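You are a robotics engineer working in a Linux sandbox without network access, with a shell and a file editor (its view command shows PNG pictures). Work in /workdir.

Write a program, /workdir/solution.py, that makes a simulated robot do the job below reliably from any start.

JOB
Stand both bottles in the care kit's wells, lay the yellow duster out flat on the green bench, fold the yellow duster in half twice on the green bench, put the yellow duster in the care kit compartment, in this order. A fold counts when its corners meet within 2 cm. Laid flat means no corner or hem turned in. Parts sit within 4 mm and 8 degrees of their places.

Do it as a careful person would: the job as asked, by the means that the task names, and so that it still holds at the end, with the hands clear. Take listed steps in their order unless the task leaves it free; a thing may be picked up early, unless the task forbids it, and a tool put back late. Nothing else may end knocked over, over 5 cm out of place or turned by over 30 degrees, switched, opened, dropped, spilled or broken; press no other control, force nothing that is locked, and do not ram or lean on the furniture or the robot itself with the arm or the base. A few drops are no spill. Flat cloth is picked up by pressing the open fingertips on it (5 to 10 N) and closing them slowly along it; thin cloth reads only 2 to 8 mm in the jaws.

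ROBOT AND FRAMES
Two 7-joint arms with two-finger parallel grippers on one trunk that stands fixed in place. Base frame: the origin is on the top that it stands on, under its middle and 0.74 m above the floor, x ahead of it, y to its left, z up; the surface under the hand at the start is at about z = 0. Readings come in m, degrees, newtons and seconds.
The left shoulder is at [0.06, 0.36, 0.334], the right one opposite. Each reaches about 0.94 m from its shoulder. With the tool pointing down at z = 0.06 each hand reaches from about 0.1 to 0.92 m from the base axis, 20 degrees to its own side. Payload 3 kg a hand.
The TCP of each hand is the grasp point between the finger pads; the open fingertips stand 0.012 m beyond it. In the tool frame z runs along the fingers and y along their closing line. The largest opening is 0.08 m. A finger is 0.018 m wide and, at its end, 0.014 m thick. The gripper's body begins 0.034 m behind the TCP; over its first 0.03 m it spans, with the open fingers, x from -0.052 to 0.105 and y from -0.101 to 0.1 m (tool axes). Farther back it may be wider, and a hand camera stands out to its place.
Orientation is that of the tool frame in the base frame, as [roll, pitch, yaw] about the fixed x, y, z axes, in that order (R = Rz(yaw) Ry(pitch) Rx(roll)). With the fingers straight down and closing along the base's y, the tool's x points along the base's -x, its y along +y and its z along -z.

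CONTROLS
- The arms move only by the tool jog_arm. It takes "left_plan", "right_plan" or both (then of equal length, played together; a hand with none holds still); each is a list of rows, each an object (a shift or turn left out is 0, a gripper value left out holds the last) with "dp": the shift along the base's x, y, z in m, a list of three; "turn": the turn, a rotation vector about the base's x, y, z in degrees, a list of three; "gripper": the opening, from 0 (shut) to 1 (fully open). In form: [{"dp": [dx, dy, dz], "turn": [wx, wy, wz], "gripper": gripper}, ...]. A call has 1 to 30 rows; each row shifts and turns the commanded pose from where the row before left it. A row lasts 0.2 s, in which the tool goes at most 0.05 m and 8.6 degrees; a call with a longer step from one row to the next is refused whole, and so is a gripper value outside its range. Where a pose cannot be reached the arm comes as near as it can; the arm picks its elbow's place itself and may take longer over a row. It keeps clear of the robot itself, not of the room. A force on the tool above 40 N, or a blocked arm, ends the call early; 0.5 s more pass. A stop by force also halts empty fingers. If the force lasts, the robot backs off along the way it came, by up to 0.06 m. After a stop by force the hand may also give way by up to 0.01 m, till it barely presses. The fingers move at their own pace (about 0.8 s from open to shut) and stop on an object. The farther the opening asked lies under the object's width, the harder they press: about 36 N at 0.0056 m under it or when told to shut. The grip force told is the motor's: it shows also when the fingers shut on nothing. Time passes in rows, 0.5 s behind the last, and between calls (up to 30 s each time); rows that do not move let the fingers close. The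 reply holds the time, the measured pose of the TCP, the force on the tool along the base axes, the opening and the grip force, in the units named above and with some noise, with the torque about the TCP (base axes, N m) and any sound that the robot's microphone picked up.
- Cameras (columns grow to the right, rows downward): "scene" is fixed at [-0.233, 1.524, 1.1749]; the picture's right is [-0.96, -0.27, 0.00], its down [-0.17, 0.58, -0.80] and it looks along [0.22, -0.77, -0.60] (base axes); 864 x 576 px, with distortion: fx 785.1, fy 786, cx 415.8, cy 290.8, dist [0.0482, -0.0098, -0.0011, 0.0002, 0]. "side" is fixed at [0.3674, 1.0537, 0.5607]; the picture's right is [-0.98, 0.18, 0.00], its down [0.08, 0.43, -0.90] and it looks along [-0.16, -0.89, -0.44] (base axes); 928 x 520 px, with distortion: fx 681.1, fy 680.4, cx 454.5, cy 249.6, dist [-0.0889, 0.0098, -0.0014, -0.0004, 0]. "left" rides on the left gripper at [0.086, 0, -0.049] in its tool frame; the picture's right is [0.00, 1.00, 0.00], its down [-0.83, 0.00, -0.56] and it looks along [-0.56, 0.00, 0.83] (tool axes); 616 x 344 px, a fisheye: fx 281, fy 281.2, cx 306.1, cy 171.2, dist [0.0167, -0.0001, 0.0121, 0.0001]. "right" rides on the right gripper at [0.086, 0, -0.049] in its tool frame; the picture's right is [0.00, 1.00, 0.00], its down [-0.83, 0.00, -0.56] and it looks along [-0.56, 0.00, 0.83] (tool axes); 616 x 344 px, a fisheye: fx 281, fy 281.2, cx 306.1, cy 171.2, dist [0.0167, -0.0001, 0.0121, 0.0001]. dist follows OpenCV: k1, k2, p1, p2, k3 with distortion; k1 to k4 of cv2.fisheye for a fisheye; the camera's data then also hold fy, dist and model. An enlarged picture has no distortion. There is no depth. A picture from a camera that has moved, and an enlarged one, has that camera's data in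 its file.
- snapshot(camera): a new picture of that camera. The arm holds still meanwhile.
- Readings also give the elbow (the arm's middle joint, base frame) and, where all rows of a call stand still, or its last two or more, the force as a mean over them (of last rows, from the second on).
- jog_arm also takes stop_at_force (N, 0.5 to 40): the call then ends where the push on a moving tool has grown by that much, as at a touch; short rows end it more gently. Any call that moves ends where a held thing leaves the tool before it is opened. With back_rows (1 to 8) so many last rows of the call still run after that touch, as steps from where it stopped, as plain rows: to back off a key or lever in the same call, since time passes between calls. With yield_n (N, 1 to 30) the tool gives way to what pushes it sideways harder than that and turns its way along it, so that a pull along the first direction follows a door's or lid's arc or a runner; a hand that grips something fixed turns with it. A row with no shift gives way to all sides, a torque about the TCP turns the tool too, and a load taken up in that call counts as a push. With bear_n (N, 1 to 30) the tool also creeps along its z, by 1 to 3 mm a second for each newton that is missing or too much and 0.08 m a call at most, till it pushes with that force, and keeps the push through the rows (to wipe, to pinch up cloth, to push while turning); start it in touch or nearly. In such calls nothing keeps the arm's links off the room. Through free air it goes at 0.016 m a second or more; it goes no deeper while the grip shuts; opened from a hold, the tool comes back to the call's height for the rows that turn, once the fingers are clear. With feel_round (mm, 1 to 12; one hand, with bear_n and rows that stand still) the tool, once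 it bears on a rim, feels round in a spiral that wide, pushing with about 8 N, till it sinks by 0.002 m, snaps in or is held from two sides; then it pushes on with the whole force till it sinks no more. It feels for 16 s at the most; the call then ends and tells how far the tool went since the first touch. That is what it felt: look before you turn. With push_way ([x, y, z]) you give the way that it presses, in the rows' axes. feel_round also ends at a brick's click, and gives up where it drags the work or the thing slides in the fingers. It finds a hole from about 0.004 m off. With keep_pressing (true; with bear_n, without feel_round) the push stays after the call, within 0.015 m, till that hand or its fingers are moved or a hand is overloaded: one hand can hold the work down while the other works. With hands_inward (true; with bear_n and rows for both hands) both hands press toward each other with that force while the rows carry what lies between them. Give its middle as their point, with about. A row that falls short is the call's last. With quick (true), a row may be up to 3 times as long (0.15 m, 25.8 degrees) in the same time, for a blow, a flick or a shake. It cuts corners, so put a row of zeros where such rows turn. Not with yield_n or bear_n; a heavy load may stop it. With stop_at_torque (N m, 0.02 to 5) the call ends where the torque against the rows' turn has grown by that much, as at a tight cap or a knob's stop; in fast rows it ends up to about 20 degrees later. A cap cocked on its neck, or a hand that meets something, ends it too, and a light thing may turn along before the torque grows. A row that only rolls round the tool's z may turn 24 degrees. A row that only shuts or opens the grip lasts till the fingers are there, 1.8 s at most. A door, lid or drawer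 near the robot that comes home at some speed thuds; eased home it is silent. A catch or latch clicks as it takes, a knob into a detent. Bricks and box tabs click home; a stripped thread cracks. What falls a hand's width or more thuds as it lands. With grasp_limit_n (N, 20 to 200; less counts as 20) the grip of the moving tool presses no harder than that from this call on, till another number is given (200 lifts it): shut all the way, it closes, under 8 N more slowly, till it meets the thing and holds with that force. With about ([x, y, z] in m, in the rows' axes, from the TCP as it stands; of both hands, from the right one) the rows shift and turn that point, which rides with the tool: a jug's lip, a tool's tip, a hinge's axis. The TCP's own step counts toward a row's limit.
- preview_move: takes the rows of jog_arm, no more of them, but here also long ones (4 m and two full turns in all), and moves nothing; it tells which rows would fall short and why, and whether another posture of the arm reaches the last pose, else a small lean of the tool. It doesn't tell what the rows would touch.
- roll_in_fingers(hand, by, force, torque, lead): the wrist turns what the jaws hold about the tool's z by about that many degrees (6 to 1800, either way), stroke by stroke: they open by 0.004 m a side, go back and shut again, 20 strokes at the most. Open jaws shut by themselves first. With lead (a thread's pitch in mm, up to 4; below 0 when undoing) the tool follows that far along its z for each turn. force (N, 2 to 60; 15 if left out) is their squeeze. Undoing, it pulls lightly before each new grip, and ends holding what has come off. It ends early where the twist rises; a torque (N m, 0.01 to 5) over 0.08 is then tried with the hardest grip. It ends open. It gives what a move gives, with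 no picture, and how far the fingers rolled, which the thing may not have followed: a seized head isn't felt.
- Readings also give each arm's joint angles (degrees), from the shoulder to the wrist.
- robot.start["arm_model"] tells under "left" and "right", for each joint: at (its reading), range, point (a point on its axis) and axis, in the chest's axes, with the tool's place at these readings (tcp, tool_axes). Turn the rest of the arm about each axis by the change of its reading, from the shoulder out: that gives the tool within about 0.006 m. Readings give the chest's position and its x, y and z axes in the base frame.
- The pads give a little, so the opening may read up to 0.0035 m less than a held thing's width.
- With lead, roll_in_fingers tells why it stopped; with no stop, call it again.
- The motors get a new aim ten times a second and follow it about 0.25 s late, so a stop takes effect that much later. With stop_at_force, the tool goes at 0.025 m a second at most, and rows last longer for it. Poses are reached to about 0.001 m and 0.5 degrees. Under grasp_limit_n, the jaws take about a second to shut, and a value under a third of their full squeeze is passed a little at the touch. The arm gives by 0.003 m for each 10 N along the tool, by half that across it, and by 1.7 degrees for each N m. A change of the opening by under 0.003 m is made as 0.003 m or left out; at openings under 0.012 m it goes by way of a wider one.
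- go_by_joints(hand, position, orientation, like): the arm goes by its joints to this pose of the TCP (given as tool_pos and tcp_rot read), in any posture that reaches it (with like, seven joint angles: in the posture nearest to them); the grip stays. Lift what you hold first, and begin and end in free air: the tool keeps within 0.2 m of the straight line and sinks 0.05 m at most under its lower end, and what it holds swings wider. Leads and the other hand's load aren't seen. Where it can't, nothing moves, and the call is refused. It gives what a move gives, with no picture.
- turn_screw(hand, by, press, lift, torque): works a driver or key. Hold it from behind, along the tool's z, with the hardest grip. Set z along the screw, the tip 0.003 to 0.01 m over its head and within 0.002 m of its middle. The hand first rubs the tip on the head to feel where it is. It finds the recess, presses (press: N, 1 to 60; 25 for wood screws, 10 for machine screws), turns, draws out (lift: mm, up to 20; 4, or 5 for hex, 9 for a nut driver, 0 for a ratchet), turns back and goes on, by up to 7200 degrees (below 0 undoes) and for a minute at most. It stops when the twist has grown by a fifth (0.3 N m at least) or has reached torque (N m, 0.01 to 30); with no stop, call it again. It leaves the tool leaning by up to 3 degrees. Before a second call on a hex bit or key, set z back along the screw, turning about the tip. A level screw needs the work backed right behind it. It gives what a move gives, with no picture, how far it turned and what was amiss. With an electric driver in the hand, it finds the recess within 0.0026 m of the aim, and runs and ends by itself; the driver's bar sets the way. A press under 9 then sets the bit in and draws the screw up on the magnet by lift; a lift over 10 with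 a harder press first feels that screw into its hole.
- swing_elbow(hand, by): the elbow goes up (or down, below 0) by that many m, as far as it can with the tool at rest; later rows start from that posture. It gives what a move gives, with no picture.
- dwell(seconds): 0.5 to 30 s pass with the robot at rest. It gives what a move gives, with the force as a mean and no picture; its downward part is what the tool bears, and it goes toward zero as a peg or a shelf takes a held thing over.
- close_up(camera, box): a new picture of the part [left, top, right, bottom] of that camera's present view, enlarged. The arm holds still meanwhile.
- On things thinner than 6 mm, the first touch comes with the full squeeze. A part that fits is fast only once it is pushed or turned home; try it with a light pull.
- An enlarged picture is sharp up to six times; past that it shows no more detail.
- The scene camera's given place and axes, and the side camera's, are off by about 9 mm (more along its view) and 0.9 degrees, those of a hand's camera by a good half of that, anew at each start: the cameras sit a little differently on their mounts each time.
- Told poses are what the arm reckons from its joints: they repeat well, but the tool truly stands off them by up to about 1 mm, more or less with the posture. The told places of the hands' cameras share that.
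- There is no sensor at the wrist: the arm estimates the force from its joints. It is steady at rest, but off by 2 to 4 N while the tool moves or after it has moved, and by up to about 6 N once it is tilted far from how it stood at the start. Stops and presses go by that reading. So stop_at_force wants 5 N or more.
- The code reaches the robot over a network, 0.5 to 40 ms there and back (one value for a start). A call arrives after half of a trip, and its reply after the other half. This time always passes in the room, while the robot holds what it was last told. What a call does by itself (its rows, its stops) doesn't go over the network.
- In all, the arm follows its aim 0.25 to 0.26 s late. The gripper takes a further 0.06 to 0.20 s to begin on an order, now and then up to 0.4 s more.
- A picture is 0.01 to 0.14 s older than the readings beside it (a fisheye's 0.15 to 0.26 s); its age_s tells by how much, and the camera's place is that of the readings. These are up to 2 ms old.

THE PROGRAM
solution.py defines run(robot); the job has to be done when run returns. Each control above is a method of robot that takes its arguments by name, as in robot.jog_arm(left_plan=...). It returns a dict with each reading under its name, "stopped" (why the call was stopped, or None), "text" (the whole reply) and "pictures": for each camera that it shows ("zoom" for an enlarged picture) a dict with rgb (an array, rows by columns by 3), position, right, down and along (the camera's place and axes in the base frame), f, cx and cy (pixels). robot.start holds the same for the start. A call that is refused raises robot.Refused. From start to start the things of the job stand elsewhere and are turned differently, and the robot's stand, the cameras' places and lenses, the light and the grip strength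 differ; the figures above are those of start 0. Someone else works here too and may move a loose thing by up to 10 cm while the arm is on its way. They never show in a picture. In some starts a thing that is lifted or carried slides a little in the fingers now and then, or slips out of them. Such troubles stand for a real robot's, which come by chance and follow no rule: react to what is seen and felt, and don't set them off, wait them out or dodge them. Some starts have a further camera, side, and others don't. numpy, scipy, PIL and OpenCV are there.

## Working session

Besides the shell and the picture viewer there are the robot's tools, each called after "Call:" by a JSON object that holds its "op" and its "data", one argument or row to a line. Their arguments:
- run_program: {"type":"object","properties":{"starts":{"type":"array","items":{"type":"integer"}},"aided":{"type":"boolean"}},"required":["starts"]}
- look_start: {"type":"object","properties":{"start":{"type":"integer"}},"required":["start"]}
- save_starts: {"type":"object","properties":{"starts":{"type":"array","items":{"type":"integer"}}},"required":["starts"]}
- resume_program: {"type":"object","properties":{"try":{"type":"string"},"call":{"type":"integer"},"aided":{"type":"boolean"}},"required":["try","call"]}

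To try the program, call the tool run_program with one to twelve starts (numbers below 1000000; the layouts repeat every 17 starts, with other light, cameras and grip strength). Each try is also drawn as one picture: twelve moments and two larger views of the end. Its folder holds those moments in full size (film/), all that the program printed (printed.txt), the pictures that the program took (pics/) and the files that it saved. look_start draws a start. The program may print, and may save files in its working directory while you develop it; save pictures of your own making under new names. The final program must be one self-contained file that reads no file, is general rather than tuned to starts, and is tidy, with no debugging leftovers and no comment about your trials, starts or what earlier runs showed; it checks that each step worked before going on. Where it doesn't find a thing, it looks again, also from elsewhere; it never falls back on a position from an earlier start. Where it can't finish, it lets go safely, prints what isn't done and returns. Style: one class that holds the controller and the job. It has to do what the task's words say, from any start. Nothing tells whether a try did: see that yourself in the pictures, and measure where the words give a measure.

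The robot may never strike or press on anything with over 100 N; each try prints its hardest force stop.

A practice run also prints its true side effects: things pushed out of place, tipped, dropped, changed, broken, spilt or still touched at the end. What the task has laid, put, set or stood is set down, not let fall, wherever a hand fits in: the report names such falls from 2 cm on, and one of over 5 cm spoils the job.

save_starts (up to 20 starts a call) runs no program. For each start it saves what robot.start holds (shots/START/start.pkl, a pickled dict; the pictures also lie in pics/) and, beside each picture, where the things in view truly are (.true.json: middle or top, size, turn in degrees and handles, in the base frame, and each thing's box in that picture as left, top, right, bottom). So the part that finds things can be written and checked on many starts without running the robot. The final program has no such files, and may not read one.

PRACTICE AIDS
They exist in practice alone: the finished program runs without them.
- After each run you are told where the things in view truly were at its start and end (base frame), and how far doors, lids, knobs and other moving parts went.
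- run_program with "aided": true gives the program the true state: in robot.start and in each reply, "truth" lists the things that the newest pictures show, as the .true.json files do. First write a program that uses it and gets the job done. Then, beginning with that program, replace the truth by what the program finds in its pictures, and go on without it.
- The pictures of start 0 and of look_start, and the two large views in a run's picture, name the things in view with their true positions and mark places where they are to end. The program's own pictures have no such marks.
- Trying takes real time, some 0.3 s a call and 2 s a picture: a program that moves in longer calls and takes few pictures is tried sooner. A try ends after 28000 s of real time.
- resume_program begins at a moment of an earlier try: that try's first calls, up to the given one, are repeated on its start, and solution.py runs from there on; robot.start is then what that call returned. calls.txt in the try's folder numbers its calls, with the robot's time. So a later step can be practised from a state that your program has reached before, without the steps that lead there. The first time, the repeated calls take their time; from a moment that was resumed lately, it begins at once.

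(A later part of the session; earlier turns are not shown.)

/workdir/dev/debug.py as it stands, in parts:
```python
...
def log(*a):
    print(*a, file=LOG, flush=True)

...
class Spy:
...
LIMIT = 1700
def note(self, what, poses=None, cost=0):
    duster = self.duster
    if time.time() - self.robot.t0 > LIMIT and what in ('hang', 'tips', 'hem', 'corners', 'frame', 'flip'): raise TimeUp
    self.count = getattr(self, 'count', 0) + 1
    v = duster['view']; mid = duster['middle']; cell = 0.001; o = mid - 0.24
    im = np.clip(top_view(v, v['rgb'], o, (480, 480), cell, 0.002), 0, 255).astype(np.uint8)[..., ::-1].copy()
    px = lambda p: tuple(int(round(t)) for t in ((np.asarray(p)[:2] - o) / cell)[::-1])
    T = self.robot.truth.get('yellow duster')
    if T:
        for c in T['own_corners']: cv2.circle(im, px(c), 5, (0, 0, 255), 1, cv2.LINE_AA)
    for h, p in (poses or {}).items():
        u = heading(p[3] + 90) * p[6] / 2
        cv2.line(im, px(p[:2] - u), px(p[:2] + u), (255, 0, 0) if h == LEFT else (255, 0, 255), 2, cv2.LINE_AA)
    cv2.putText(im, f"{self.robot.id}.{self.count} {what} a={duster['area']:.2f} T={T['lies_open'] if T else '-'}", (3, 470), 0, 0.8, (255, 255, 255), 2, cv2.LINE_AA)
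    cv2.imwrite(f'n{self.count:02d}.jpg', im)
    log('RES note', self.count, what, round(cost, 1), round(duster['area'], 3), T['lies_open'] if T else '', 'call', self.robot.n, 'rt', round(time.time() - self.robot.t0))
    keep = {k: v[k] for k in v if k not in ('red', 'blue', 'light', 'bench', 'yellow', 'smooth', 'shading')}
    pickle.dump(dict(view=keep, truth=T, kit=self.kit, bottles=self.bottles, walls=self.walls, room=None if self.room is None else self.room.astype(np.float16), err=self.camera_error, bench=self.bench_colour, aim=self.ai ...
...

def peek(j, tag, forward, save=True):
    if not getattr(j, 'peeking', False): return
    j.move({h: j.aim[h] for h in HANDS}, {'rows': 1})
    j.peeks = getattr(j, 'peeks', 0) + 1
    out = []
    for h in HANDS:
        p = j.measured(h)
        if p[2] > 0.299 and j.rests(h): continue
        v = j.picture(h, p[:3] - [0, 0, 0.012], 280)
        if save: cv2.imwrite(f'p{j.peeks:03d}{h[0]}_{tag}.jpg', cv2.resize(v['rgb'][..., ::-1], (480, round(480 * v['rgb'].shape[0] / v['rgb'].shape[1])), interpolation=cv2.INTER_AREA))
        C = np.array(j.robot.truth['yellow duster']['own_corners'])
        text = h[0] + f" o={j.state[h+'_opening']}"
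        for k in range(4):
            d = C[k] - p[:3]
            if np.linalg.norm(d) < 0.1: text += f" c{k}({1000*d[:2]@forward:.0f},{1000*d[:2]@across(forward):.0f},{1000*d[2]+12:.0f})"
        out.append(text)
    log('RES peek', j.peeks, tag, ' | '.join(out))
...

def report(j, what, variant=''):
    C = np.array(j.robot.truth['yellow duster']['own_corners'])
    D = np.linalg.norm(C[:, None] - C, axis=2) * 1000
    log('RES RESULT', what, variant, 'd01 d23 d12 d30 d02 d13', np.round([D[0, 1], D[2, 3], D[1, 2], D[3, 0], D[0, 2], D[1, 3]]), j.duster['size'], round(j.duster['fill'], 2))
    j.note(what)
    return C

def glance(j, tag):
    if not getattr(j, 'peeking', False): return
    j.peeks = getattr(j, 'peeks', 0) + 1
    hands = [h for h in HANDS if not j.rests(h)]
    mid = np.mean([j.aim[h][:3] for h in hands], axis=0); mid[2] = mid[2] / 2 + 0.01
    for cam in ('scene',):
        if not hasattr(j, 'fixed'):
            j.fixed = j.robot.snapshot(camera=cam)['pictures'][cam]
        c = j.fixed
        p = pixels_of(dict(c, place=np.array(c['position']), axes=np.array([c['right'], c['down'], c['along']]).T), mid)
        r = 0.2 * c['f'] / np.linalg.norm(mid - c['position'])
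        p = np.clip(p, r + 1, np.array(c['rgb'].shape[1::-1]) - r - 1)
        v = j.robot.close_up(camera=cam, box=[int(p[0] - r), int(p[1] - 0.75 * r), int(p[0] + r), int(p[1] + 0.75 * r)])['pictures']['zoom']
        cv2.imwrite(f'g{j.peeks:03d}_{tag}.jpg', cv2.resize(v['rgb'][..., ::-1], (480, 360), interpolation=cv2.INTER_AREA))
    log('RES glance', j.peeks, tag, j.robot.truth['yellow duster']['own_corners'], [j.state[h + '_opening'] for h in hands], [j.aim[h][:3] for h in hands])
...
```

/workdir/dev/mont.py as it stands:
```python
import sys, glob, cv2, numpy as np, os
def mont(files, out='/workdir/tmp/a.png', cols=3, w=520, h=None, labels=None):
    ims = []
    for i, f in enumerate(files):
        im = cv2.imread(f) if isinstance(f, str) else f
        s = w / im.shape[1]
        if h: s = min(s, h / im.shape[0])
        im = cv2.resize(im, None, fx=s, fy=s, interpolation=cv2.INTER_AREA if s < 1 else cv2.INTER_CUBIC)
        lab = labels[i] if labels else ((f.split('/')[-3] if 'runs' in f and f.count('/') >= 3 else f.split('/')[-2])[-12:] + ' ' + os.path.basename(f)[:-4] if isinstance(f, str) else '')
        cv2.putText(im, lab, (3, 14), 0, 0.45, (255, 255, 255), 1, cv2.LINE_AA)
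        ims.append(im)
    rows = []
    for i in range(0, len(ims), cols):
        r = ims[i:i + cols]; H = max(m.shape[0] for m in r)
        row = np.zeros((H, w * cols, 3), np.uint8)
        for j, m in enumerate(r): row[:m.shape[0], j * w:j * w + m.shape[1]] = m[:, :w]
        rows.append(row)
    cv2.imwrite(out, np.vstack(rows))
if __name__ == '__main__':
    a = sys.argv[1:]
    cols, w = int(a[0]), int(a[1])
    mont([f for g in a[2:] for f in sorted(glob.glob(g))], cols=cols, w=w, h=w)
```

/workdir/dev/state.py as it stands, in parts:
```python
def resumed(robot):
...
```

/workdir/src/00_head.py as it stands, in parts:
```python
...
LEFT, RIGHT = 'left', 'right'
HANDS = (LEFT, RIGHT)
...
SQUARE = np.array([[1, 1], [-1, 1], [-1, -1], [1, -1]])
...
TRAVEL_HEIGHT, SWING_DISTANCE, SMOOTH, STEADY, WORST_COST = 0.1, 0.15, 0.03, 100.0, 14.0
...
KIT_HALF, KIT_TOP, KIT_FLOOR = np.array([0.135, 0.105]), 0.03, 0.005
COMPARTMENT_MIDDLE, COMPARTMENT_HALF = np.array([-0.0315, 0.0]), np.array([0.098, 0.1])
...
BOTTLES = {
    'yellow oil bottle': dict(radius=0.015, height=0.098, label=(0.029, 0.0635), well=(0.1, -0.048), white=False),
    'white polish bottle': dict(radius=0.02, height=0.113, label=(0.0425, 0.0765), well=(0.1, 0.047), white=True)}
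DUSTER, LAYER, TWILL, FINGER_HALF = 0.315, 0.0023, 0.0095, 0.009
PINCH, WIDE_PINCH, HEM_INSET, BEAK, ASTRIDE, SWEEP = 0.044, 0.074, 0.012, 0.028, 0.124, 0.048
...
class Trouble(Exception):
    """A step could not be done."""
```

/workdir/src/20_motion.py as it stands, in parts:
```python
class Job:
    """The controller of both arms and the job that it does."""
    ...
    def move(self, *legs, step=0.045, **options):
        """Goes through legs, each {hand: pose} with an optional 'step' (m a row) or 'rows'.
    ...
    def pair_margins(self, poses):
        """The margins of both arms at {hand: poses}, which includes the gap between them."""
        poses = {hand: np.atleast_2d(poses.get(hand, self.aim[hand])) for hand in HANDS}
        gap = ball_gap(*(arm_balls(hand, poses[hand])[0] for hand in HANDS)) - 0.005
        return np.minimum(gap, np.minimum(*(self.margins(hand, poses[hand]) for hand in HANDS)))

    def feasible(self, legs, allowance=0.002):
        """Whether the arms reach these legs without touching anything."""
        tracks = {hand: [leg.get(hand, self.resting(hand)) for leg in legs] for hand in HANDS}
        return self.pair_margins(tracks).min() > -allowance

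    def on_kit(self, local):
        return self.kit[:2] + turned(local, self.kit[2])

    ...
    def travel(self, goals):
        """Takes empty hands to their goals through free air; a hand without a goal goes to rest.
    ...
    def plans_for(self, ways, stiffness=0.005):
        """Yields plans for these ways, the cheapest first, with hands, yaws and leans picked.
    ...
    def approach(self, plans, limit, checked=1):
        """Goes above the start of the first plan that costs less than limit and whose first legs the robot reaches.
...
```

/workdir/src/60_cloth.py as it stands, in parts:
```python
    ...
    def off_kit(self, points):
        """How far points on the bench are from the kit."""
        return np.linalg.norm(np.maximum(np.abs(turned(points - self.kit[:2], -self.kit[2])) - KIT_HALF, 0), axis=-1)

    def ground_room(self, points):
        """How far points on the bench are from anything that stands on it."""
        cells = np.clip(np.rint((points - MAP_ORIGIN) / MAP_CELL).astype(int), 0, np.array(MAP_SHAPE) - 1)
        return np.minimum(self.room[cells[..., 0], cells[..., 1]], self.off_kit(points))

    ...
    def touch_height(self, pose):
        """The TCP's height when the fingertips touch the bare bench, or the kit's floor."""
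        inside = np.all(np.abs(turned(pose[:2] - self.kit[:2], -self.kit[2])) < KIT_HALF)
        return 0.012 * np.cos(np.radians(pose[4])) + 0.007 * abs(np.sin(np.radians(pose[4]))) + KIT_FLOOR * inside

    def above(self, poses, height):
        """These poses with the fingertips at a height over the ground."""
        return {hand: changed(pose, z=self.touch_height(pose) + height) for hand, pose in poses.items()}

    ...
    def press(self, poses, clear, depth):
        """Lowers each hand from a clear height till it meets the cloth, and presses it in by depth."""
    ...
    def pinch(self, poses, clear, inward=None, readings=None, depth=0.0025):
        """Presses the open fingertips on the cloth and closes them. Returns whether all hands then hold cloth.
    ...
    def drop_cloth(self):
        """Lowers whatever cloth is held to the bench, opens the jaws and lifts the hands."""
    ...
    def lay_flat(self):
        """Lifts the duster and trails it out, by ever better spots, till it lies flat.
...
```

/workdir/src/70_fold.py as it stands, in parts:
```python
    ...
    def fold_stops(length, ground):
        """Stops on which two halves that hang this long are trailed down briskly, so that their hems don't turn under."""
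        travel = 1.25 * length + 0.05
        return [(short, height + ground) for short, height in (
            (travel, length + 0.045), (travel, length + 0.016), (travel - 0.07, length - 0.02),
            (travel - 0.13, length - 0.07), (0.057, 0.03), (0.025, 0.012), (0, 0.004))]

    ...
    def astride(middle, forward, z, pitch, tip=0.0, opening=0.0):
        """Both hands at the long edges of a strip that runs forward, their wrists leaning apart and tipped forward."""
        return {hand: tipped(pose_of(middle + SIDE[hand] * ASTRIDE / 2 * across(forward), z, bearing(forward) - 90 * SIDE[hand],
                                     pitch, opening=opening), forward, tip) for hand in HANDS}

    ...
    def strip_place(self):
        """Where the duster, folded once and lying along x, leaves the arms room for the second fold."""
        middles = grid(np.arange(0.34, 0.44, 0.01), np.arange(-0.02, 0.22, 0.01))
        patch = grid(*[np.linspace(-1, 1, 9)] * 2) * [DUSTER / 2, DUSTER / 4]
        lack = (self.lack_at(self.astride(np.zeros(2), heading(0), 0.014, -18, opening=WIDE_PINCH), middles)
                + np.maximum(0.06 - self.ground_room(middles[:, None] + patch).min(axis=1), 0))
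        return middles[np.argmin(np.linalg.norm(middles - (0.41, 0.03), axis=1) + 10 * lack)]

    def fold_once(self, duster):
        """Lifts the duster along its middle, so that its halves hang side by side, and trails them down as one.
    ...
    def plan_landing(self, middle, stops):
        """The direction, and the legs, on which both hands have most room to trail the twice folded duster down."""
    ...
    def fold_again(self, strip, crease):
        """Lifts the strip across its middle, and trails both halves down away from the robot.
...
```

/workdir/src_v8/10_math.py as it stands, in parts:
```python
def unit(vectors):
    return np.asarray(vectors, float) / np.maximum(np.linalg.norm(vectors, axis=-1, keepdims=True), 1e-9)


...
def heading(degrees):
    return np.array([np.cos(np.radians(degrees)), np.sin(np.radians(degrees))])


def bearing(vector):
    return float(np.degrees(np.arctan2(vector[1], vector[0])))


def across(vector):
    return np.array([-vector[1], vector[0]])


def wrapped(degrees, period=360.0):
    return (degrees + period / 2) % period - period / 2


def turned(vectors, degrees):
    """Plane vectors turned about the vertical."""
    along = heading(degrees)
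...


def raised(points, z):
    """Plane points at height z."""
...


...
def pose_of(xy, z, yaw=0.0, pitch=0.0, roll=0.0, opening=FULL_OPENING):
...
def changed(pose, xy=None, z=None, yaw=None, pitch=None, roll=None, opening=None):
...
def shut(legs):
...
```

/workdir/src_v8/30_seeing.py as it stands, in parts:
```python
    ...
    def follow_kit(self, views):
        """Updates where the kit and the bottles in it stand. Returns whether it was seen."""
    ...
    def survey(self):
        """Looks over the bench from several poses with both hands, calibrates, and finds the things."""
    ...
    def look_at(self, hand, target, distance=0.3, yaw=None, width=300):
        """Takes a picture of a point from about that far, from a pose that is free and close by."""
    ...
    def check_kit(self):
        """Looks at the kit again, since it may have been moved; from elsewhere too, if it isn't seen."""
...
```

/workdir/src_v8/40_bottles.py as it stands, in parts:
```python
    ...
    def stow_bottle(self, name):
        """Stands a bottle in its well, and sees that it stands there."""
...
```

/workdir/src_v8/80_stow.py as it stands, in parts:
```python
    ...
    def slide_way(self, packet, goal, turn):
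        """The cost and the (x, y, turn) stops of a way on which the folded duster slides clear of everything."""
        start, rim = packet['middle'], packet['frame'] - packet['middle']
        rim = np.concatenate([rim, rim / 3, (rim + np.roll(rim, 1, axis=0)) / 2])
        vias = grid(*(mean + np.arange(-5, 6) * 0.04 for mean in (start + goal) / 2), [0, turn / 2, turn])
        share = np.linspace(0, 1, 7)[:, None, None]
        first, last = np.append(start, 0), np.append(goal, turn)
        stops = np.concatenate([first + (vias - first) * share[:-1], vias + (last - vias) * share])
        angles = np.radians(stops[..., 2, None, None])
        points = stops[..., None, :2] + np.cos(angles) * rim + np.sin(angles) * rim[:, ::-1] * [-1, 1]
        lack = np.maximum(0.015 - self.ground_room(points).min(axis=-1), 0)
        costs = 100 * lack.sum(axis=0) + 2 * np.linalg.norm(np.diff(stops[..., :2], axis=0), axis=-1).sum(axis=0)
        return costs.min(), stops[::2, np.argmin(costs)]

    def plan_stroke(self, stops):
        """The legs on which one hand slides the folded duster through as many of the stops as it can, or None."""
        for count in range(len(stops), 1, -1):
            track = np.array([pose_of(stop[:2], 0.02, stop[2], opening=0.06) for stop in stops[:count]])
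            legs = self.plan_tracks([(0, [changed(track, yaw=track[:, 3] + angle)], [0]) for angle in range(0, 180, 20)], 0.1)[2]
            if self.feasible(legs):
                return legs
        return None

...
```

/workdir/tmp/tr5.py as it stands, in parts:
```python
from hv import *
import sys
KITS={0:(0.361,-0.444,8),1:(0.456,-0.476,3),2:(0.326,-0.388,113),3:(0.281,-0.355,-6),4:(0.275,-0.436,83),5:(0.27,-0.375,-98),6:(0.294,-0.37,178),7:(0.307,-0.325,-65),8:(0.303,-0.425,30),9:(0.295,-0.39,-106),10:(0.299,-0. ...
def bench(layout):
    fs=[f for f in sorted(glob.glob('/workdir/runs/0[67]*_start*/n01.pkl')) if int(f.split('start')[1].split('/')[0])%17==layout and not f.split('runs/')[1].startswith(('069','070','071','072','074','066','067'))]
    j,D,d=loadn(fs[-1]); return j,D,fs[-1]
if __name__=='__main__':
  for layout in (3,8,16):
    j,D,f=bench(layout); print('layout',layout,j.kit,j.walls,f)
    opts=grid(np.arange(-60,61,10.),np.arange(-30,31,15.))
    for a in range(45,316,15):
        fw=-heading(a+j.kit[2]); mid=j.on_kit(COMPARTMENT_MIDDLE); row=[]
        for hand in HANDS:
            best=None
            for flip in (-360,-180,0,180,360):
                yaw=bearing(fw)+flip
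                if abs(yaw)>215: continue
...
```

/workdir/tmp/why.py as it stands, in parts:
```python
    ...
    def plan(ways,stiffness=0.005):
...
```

```bash
cd /workdir && python3 - <<'EOF'
s=open('src/80_stow.py').read()
a=s.index("    def plan_stroke(")
s=s[:a]+'''    def stroke_plans(self, stops):
        """Yields the plans on which one hand slides the folded duster through as many of the stops as it can."""
        for count in range(len(stops), 1, -1):
            track = np.array([pose_of(stop[:2], 0.02, stop[2], opening=0.06) for stop in stops[:count]])
            ways = [(0, [changed(track, yaw=track[:, 3] + angle)], [0]) for angle in range(0, 180, 20)]
            yield from (plan for plan in itertools.islice(self.plans_for(ways, 0.1), 2) if self.feasible(plan[2]))

    def slide(self, stops):
        """Presses open fingertips on the folded duster's middle and slides it through (x, y, turn) stops.

        Returns through how many degrees it was turned.
        """
        done = 0
        while done < len(stops) - 1:
            legs = self.approach(self.stroke_plans(stops[done:]), np.inf, len(stops))[1]
            if not legs:
                break
            (hand, pressed), = self.press(legs[0], 0.025, 0.0008).items()
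            self.move(*(self.above(leg, pressed[2] - self.touch_height(pressed)) for leg in legs[1:]), step=0.02)
            self.duster_place = self.aim[hand][:2]
            self.move({hand: changed(self.aim[hand], z=TRAVEL_HEIGHT)})
            done += len(legs) - 1
        return stops[done, 2]

    def entry(self, angle):
        """For the folded duster coming from this side of the kit: where its middle waits, where the drag ends,
        and by how much it brushes a bottle on the way."""
        middle, outward = COMPARTMENT_MIDDLE - [0.012 * abs(np.sin(np.radians(angle))), 0], heading(angle)
        diamond = turned(SQUARE * DUSTER / 4, angle + 45)
        diamond = np.concatenate([diamond + (np.roll(diamond, 1, axis=0) - diamond) * share for share in (0, 0.25, 0.5, 0.75)])
        back = next(back for back in np.arange(0.15, 0.4, 0.005)
                    if (np.abs(middle + back * outward + diamond) - KIT_HALF).max(axis=1).min() > 0.032)
        ahead = min(0.085, *((COMPARTMENT_HALF - 0.03) / np.maximum(np.abs(outward), 0.01)))
        passing = min(abs((bottle['well'] - middle) @ across(outward)) - bottle['radius'] for bottle in BOTTLES.values())
        brush = max(0.115 - passing, 0) * (outward[0] > 0)
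        return self.on_kit(middle + back * outward), self.on_kit(middle - ahead * outward), brush

    @staticmethod
    def drag_ways(tip, forward, end, cost=0.0):
        """Ways on which the jaws take the folded duster's closed corner and draw it over the kit's rim."""
        start = tip - BEAK * forward
        stops = ((start, 0.014, 0), (start + 0.015 * forward, 0.055, 0), (0.72 * start + 0.28 * end, 0.07, 0.5),
                 (0.5 * start + 0.5 * end, 0.07, 1), (end - 0.06 * forward, 0.065, 1), (end, 0.034, 1))
        return [(cost + abs(twist) / 15, [np.array([
            pose_of(xy, z, bearing(forward) + twist * share, opening=0.078 if z < 0.02 else 0.03) for xy, z, share in stops])], [0])
            for twist in (0, -35, 35)]

    def plan_entry(self, packet, closed):
        """The stops of the slide and the end of the drag that get the duster into the kit."""
        ways, courses = [], []
        for angle, farther in itertools.product(range(60, 301, 15), (0.0, 0.08)):
            forward, (waiting, end, brush) = -heading(angle + self.kit[2]), self.entry(angle)
            waiting = waiting - farther * forward
            cost, stops = self.slide_way(packet, waiting, wrapped(bearing(forward) - bearing(closed)))
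            if cost < 5:
                cost += abs(wrapped(angle - 45, 90)) / 45 + 10 * farther + 150 * brush
                ways += self.drag_ways(waiting + DUSTER / 8 ** 0.5 * forward, forward, end, cost)
                courses += [(stops, end, angle, farther)] * 3
        for cost, index, legs in self.plans_for(ways, 0.02):
            if self.feasible(legs):
                log('RES entry', round(cost, 1), courses[index][1:], index % 3, list(legs[0]))
                return courses[index][:2]
        raise Trouble('there is no room to draw the duster into the care kit')

    def draw_in(self, tip, closed, end):
        """Takes the folded duster by its closed corner and draws it into the compartment. Returns whether it was tried."""
        plans = self.plans_for(self.drag_ways(tip, closed, end), 0.02)
        legs = self.approach((plan for plan in plans if self.feasible(plan[2], 0.005)), np.inf, 6)[1]
        if legs and self.pinch(legs[0], 0.012, depth=0.0):
            if self.move({**shut(legs)[1], 'step': 0.012}, *shut(legs[2:]), step=0.018):
                self.duster_place = self.on_kit(COMPARTMENT_MIDDLE)
        self.drop_cloth()
        return bool(legs)

    def overhang_of(self, packet):
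        """How far the folded duster's middle, and its outline, lie beyond the compartment's walls."""
        return [(np.abs(turned(points - self.on_kit(COMPARTMENT_MIDDLE), -self.kit[2])) - COMPARTMENT_HALF).max()
                for points in (packet['middle'], packet['outline'])]

    def put_away(self, packet, closed):
        """Slides the folded duster next to the kit, its closed corner first, and draws it into the compartment.

        Returns whether it lies there still folded.
        """
        entry, kit = None, self.kit
        for _ in range(8):
            tip = max(packet['frame'], key=lambda corner: corner @ closed)
            closed = unit(tip - packet['middle'])
            middle, outline = self.overhang_of(packet)
            log('RES overhang', round(middle, 3), round(outline, 3))
            if not self.is_folded_twice(packet, closed, middle < -0.03):
                return False
            if outline < 0.012:
                return True
            if middle < -0.03:
                turn = wrapped(self.kit[2] - bearing(packet['frame'][1] - packet['frame'][0]), 90)
                closed = turned(closed, self.slide(np.linspace([*packet['middle'], 0], [*self.on_kit(COMPARTMENT_MIDDLE), turn], 3)))
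            else:
                self.check_kit()
                waits = (entry and np.linalg.norm(self.kit[:2] - kit[:2]) < 0.008 and closed @ unit(entry[1] - tip) > 0.93
                         and np.linalg.norm(packet['middle'] - entry[0][-1, :2]) < 0.03)
                if not (waits and self.draw_in(tip, closed, entry[1])):
                    entry, kit = self.plan_entry(packet, closed), self.kit
                    closed = turned(closed, self.slide(entry[0]))
            packet = self.see_duster()
            if self.off_kit(packet['middle']) < 0.05:
                self.follow_kit([packet['view']])
        return False
'''
open('src/80_stow.py','w').write(s)
EOF
cat > src/90_job.py <<'EOF'

    # ------------------------------------------------------------------ the job

    def stow_duster(self):
        """Lays the duster flat, folds it twice and puts it away; begins anew where a step has come out badly."""
        for _ in range(10):
            try:
                self.check_kit()
                crease = self.fold_once(self.lay_flat())
                strip = self.see_duster()
                if self.is_folded_once(strip, crease):
                    closed = self.fold_again(strip, crease)
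                    if self.put_away(self.see_duster(), closed):
                        return
            except Trouble as trouble:
                print('beginning anew:', trouble)
                log('RES trouble', trouble)
                self.drop_cloth()
        raise Trouble('the duster is not folded and put away')
EOF
python3 - <<'EOF'
s=open('/workdir/dev/debug.py').read()
s=s.replace("""def note(self, what, poses=None, cost=0):
    duster = self.duster
    if time.time() - self.robot.t0 > LIMIT and what in ('hang', 'tips', 'hem', 'corners', 'frame', 'flip'): raise TimeUp
""","""import sys
_see = Job.see_duster
def see_duster(self):
    self.duster = _see(self)
    return self.duster
Job.see_duster = see_duster
NAMES = dict(hang_out='hang', spread='hem', tug='tug', turn_out='wipe', fold_once='fold1', fold_again='fold2', slide='slide', draw_in='drag')
def note(self, poses=None, cost=0, what=None):
    duster = self.duster
    frame = sys._getframe()
    while what is None:
        frame = frame.f_back; what = NAMES.get(frame.f_code.co_name)
        if what == 'hem' and frame.f_locals['inward'] is None: what = 'tips'
    if time.time() - self.robot.t0 > LIMIT and what in ('hang', 'tips', 'hem'): raise TimeUp
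""").replace("    j.note(what)\n","    j.note(what=what)\n")
s=s[:s.index("def peek(")]+s[s.index("def report("):s.index("def glance(")]
open('/workdir/dev/debug.py','w').write(s)
EOF
cat > dev/e_all.py <<'EOF'
LIMIT = 2400
def closeup(j, tag, point, yaw=None, distance=0.2):
    hand = LEFT if point[1] > 0 else RIGHT
    v = j.look_at(hand, raised(point, 0.005), distance, yaw, 200)
    keep = {k: v[k] for k in v if k not in ('red', 'blue', 'light', 'bench', 'yellow', 'smooth', 'shading')}
    pickle.dump(dict(view=keep, truth=j.robot.truth['yellow duster'], point=point), open(f'c{j.count:02d}_{tag}.pkl', 'wb'))

def is_folded_once(j, d, crease):
    C = report(j, 'F1')[:, :2]
    D = np.sort(np.linalg.norm(C[:, None] - C, axis=2), axis=1)
    ok = 0.11 < d['size'][0] < 0.2 and d['size'][1] > 0.25
    if ok:
        for k, corner in enumerate(d['quad'][np.argsort(d['quad'] @ crease)[:2]]): closeup(j, f'F1{k}', corner + 0.2 * (d['middle'] - corner))
    return ok and D[:, 1].max() < 0.022
def is_folded_twice(j, d, closed, stowed):
    C = report(j, 'IN' if stowed else 'F2')[:, :2]
    ok = d['size'][1] < 0.2 and d['size'][0] > 0.135
    if ok: closeup(j, 'F2', d['middle'] - 0.075 * closed, distance=0.24 if stowed else 0.2)
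    return ok and np.linalg.norm(C[:, None] - C, axis=2).max() < 0.026
Job.is_folded_once, Job.is_folded_twice = is_folded_once, is_folded_twice

def run(robot):
    j = Job(Spy(robot))
    j.chance = np.random.default_rng(j.robot.id + 5)
    j.survey()
    for name in BOTTLES:
        try: j.stow_bottle(name)
        except Trouble as t: log('RES trouble', t)
    try:
        j.stow_duster()
        j.note(what='DONE')
    except TimeUp:
        pass
    except Trouble as t: log('RES trouble', t)
    j.travel({})
EOF
cat > dev/e_tmp.py <<'EOF'
def run(robot):
    j = resumed(robot)
    d = j.see_duster(); C = report(j, 'before')
    crease = np.array([0, np.sign((d['middle'] - C[:, :2].mean(axis=0))[1])])
    closed = j.fold_again(d, crease)
    log('RES done', j.put_away(j.see_duster(), closed))
EOF
dev/build.sh dev/e_all.py; cd tmp; cat > tr6.py <<'EOF'
from tr5 import *
rng=np.random.default_rng(1)
for layout in range(17):
    j,D,f=bench(layout); t=time.time()
    m=j.strip_place()
    stops=j.fold_stops((0.32-WIDE_PINCH)/2,4*LAYER); fw,legs=j.plan_landing(m,stops)
    poses=j.astride(m,heading(0),0.014,-18,opening=WIDE_PINCH)
    M=j.pair_margins({h:[l[h] for l in [poses]+legs] for h in HANDS})
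    end=(legs[-1][LEFT][:2]+legs[-1][RIGHT][:2])/2
    out=f"{layout} strip {m} course {bearing(fw):.0f} end {end} {np.round(M*1000).astype(int)}"
    for s in (1,-1):
        mid=end-0.04*fw; closed=unit(fw+s*across(fw)); packet=dict(middle=mid,frame=mid+turned(SQUARE*0.08,bearing(fw)))
        try:
            stops,e=j.plan_entry(packet,closed)
            done=0; strokes=0
            while done<len(stops)-1:
                p=next(j.stroke_plans(stops[done:]),None)
                if p is None: break
                done+=len(p[2])-1; strokes+=1
            out+=' | '+open('log.txt').read().split('\n')[-2][10:].replace('array','')+f' turn {stops[-1,2]:.0f} strokes {strokes} done {done}'
        except Trouble: out+=' | NONE'
    print(out,round(time.time()-t))
EOF
python3 tr6.py
```

```text
1911 solution.py
0 strip [0.41 0.03] course 0 end [0.44 0.  ] [-3 15 13 24 24 22 24 24] | 6.0 (([ 0.326, -0.517]), 90, 0.08) 0 ['right'] turn -127 strokes 1 done 6 | 6.0 (([ 0.326, -0.517]), 90, 0.08) 0 ['right'] turn -37 strokes 1 done 6 6
1 strip [0.37 0.01] course 0 end [0.41 0.  ] [-2 -3 -6 24 21 18 19 21] | 4.0 (([ 0.421, -0.546]), 90, 0.0) 0 ['right'] turn -132 strokes 1 done 6 | 4.0 (([ 0.421, -0.546]), 90, 0.0) 0 ['right'] turn -42 strokes 1 done 6 7
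2 strip [0.41 0.03] course 0 end [0.44 0.  ] [-3 15 13 24 24 22 24 24] | 2.7 (([ 0.269, -0.438]), 255, 0.0) 0 ['right'] turn 143 strokes 1 done 6 | 2.7 (([ 0.269, -0.438]), 255, 0.0) 0 ['right'] turn -127 strokes 1 done 6 6
3 strip [0.41 0.03] course 0 end [0.44 0.  ] [-3 15 13 24 24 22 24 24] | 18.9 (([ 0.25 , -0.421]), 105, 0.0) 0 ['right'] turn -126 strokes 1 done 6 | 18.9 (([ 0.25 , -0.421]), 105, 0.0) 0 ['right'] turn -36 strokes 1 done 6 6
4 strip [0.41 0.03] course 0 end [0.44 0.  ] [-3 15 13 24 24 22 24 24] | 6.1 (([ 0.201, -0.47 ]), 270, 0.0) 0 ['right'] turn 128 strokes 1 done 6 | 6.1 (([ 0.201, -0.47 ]), 270, 0.0) 0 ['right'] turn -142 strokes 1 done 6 5
5 strip [0.41 0.03] course 0 end [0.44 0.  ] [-3 15 13 24 24 22 24 24] | 7.0 (([ 0.264, -0.417]), 180, 0.0) 1 ['right'] turn -143 strokes 1 done 6 | 7.0 (([ 0.264, -0.417]), 180, 0.0) 1 ['right'] turn -53 strokes 1 done 6 9
6 strip [0.41 0.03] course 0 end [0.44 0.  ] [-3 15 13 24 24 22 24 24] | 2.5 (([ 0.293, -0.439]), 240, 0.0) 0 ['right'] turn -167 strokes 1 done 6 | 2.5 (([ 0.293, -0.439]), 240, 0.0) 0 ['right'] turn -77 strokes 1 done 6 8
7 strip [0.41 0.03] course 0 end [0.44 0.  ] [-3 15 13 24 24 22 24 24] | 5.9 (([ 0.227, -0.319]), 90, 0.0) 0 ['right'] turn 159 strokes 1 done 6 | 5.9 (([ 0.227, -0.319]), 90, 0.0) 0 ['right'] turn -111 strokes 1 done 6 7
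8 strip [0.41 0.03] course 0 end [0.44 0.  ] [-3 15 13 24 24 22 24 24] | 14.2 (([ 0.214, -0.395]), 285, 0.0) 0 ['right'] turn 90 strokes 1 done 6 | 14.2 (([ 0.214, -0.395]), 285, 0.0) 0 ['right'] turn -180 strokes 1 done 6 5
9 strip [0.41 0.03] course 0 end [0.44 0.  ] [-3 15 13 24 24 22 24 24] | 3.7 (([ 0.233, -0.353]), 105, 0.0) 0 ['right'] turn 134 strokes 1 done 6 | 3.7 (([ 0.233, -0.353]), 105, 0.0) 0 ['right'] turn -136 strokes 1 done 6 9
10 strip [0.41 0.03] course 0 end [0.44 0.  ] [-3 15 13 24 24 22 24 24] | 9.1 (([ 0.29 , -0.463]), 165, 0.0) 0 ['right'] turn -135 strokes 1 done 6 | 9.1 (([ 0.29 , -0.463]), 165, 0.0) 0 ['right'] turn -45 strokes 1 done 6 8
11 strip [0.37 0.01] course 0 end [0.41 0.  ] [-2 -3 -6 24 21 18 19 21] | 3.4 (([ 0.337, -0.521]), 270, 0.0) 0 ['right'] turn -165 strokes 1 done 6 | 3.4 (([ 0.337, -0.521]), 270, 0.0) 0 ['right'] turn -75 strokes 1 done 6 5
12 strip [0.41 0.03] course 0 end [0.44 0.  ] [-3 15 13 24 24 22 24 24] | 6.9 (([ 0.293, -0.402]), 180, 0.0) 1 ['right'] turn -133 strokes 1 done 6 | 6.9 (([ 0.293, -0.402]), 180, 0.0) 1 ['right'] turn -43 strokes 1 done 6 7
13 strip [0.41 0.03] course 0 end [0.44 0.  ] [-3 15 13 24 24 22 24 24] | 3.2 (([ 0.267, -0.533]), 165, 0.0) 0 ['right'] turn 133 strokes 1 done 6 | 3.2 (([ 0.267, -0.533]), 165, 0.0) 0 ['right'] turn -137 strokes 1 done 6 8
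14 strip [0.41 0.03] course 0 end [0.44 0.  ] [-3 15 13 24 24 22 24 24] | 2.9 (([ 0.252, -0.4  ]), 240, 0.0) 0 ['right'] turn 130 strokes 1 done 6 | 2.9 (([ 0.252, -0.4  ]), 240, 0.0) 0 ['right'] turn -140 strokes 1 done 6 6
15 strip [0.42 0.13] course -30 end [0.49 0.18] [-5 24 20 21 17 15 15 17] | 1.9 (([ 0.496, -0.208]), 225, 0.0) 0 ['right'] turn -65 strokes 1 done 6 | 1.9 (([ 0.496, -0.208]), 225, 0.0) 0 ['right'] turn 25 strokes 1 done 6 8
16 strip [0.41 0.03] course 0 end [0.44 0.  ] [-3 15 13 24 24 22 24 24] | 20.9 (([ 0.178, -0.413]), 300, 0.0) 0 ['right'] turn 133 strokes 1 done 6 | 20.8 (([ 0.178, -0.413]), 300, 0.0) 0 ['right'] turn -137 strokes 1 done 6 5
```

```bash
cd /workdir && python3 - <<'EOF'
s=open('src/80_stow.py').read()
s=s.replace("""        lack = np.maximum(0.015 - self.ground_room(points).min(axis=-1), 0)
""","""        room = self.ground_room(points).min(axis=-1)
        lack = np.maximum(0.015 - room, 0) + 0.1 * (room <= 0)
""")
open('src/80_stow.py','w').write(s)
EOF
dev/build.sh dev/e_all.py; cd tmp; python3 tr6.py | cut -d'|' -f2- | nl -v0 | cut -c1-170; cd ..; dev/build.sh dev/state_strip.py dev/e_all.py dev/e_tmp.py
```

```text
1912 solution.py
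     0	 6.0 (([ 0.326, -0.517]), 90, 0.08) 0 ['right'] turn -127 strokes 1 done 6 | 6.0 (([ 0.326, -0.517]), 90, 0.08) 0 ['right'] turn -37 strokes 1 done 6 4
     1	 4.0 (([ 0.421, -0.546]), 90, 0.0) 0 ['right'] turn -132 strokes 1 done 6 | 4.0 (([ 0.421, -0.546]), 90, 0.0) 0 ['right'] turn -42 strokes 1 done 6 4
     2	 2.7 (([ 0.269, -0.438]), 255, 0.0) 0 ['right'] turn 143 strokes 1 done 6 | 2.7 (([ 0.269, -0.438]), 255, 0.0) 0 ['right'] turn -127 strokes 1 done 6 4
     3	 18.9 (([ 0.25 , -0.421]), 105, 0.0) 0 ['right'] turn -126 strokes 1 done 6 | 18.9 (([ 0.25 , -0.421]), 105, 0.0) 0 ['right'] turn -36 strokes 1 done 6 4
     4	 6.1 (([ 0.201, -0.47 ]), 270, 0.0) 0 ['right'] turn 128 strokes 1 done 6 | 6.1 (([ 0.201, -0.47 ]), 270, 0.0) 0 ['right'] turn -142 strokes 1 done 6 4
     5	 7.0 (([ 0.264, -0.417]), 180, 0.0) 1 ['right'] turn -143 strokes 1 done 6 | 7.0 (([ 0.264, -0.417]), 180, 0.0) 1 ['right'] turn -53 strokes 1 done 6 7
     6	 2.5 (([ 0.293, -0.439]), 240, 0.0) 0 ['right'] turn -167 strokes 1 done 6 | 2.5 (([ 0.293, -0.439]), 240, 0.0) 0 ['right'] turn -77 strokes 1 done 6 6
     7	 5.9 (([ 0.227, -0.319]), 90, 0.0) 0 ['right'] turn 159 strokes 1 done 6 | 5.9 (([ 0.227, -0.319]), 90, 0.0) 0 ['right'] turn -111 strokes 1 done 6 6
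     8	 16.7 (([ 0.267, -0.526]), 60, 0.08) 2 ['right'] turn -135 strokes 1 done 6 | 16.7 (([ 0.267, -0.526]), 60, 0.08) 2 ['right'] turn -45 strokes 1 done 6 3
     9	 3.7 (([ 0.233, -0.353]), 105, 0.0) 0 ['right'] turn 134 strokes 1 done 6 | 3.7 (([ 0.233, -0.353]), 105, 0.0) 0 ['right'] turn -136 strokes 1 done 6 6
    10	 9.1 (([ 0.29 , -0.463]), 165, 0.0) 0 ['right'] turn -135 strokes 1 done 6 | 9.1 (([ 0.29 , -0.463]), 165, 0.0) 0 ['right'] turn -45 strokes 1 done 6 7
    11	 3.4 (([ 0.337, -0.521]), 270, 0.0) 0 ['right'] turn -165 strokes 1 done 6 | 3.4 (([ 0.337, -0.521]), 270, 0.0) 0 ['right'] turn -75 strokes 1 done 6 3
    12	 6.9 (([ 0.293, -0.402]), 180, 0.0) 1 ['right'] turn -133 strokes 1 done 6 | 6.9 (([ 0.293, -0.402]), 180, 0.0) 1 ['right'] turn -43 strokes 1 done 6 6
    13	 3.2 (([ 0.267, -0.533]), 165, 0.0) 0 ['right'] turn 133 strokes 1 done 6 | 3.2 (([ 0.267, -0.533]), 165, 0.0) 0 ['right'] turn -137 strokes 1 done 6 6
    14	 2.9 (([ 0.252, -0.4  ]), 240, 0.0) 0 ['right'] turn 130 strokes 1 done 6 | 2.9 (([ 0.252, -0.4  ]), 240, 0.0) 0 ['right'] turn -140 strokes 1 done 6 4
    15	 1.9 (([ 0.496, -0.208]), 225, 0.0) 0 ['right'] turn -65 strokes 1 done 6 | 1.9 (([ 0.496, -0.208]), 225, 0.0) 0 ['right'] turn 25 strokes 1 done 6 5
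    16	 20.9 (([ 0.178, -0.413]), 300, 0.0) 0 ['right'] turn 133 strokes 1 done 6 | 20.8 (([ 0.178, -0.413]), 300, 0.0) 0 ['right'] turn -137 strokes 1 done 6 3
1932 solution.py
```

Call:
{"op": "resume_program", "data": {
  "try": "022_start13",
  "call": 202,
  "aided": true
}}

```text
start 13: the program ran to its end; ended at 483 s after 65 calls; force stops 1, the hardest at 40 N; side effects: none; picture: runs/075_start13/film.png
truly, at the start (base frame, m): wooden care kit middle [0.302, -0.543, 0.015], turned -167.0 degrees; white polish bottle middle [0.425, -0.246, 0.057], turned 151.0 degrees; yellow oil bottle middle [0.258, -0.317, 0.049], turned -66.0 degrees; yellow duster middle [0.426, 0.201, 0.023], its own corners [[0.376, 0.192, 0.001], [0.466, 0.11, 0.001], [0.397, 0.157, 0.022], [0.382, 0.324, 0.001]], 18% lying open; green bench top [0.338, -0.09, 0.0], turned 90.0 degrees; care kit compartment top [0.333, -0.536, 0.005], turned -167.0 degrees; hand brush middle [0.67, -0.11, 0.039], turned -86.0 degrees; small enamel tin middle [0.675, 0.3, 0.036], turned -120.0 degrees; wood stain tin middle [0.66, 0.41, 0.059], turned -80.0 degrees
truly, at the end (base frame, m): wooden care kit middle [0.304, -0.544, 0.015], turned -167.0 degrees; white polish bottle middle [0.217, -0.612, 0.062], turned 151.0 degrees; yellow oil bottle middle [0.196, -0.52, 0.054], turned -76.0 degrees; yellow duster middle [0.349, -0.535, 0.011], its own corners [[0.43, -0.546, 0.043], [0.436, -0.554, 0.034], [0.429, -0.547, 0.035], [0.432, -0.539, 0.042]], 25% lying open; green bench top [0.338, -0.09, 0.0], turned 90.0 degrees; care kit compartment top [0.335, -0.537, 0.005], turned -167.0 degrees; wood stain tin middle [0.66, 0.41, 0.059], turned -80.0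 degrees; small enamel tin middle [0.675, 0.3, 0.036], turned -120.0 degrees
```

```bash
cd /workdir && grep "RES\|!!\|preview" runs/075_start13/log.txt | grep -v "changed by as much" | cut -c1-250; python3 dev/mont.py 4 480 'runs/075_start13/n*.jpg'
```

```text
RES RESULT before  d01 d23 d12 d30 d02 d13 [318. 315.   5.   6. 319. 314.] [0.163 0.323] 0.97
RES note 1 before 0 0.514 0.52 call 3 rt 7
RES landing 0.1 [1. 0.] [0.45 0.  ]
RES note 2 fold2 0 0.514 0.52 call 3 rt 8
  !! stopped in row 1 (left hand): the arm was blocked (arm near the other arm); the commanded pose is now the measured one [] q=[-12.5, 21.4, 46.4, 155.6, 18.9, -0.3, -77.9] [42.8, 19.7, 6.8, 142.0, 64.3, 10.5, -104.1]
  !! stopped in row 5 (left hand): the force on the tool passed its limit at 40 N (the readings are from after the stop); the commanded pose is now the measured one ['the right forearm leant on something, up to 12 N'] q=[-4.5, 31.0, 36.6, 152.3, 16.1
RES pinch 0 {'left': (0.0108, 45.1, array([  0.394,   0.1  , -89.706, -18.   ,   0.074])), 'right': (0.0053, 7.5, array([  0.395,  -0.024,  90.294, -18.   ,   0.074]))}
RES overhang 0.391 0.477
RES RESULT F2  d01 d23 d12 d30 d02 d13 [15. 11.  7.  3. 12. 14.] [0.164 0.169] 0.94
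RES note 3 F2 0 0.263 0.27 call 24 rt 210
RES entry 3.2 (array([ 0.268, -0.534]), 165, 0.0) 0 ['right']
  #32 preview_move rt=236 t=None
  preview every row is in reach
RES note 4 slide 1.9 0.263 0.27 call 32 rt 236
RES overhang 0.147 0.255
RES RESULT F2  d01 d23 d12 d30 d02 d13 [16. 12.  8.  3. 12. 15.] [0.165 0.169] 0.94
RES note 5 F2 0 0.266 0.28 call 41 rt 297
  #51 preview_move rt=318 t=None
  preview every row is in reach
RES note 6 drag 1.4 0.266 0.28 call 51 rt 318
RES pinch 0 {'right': (0.0046, 10.2, array([ 0.499, -0.544, -2.801, 10.   ,  0.078]))}
RES overhang -0.084 0.011
RES RESULT IN  d01 d23 d12 d30 d02 d13 [13. 11. 10.  7.  8. 17.] [0.168 0.178] 0.83
RES note 7 IN 0 0.249 0.25 call 63 rt 397
RES done True
```

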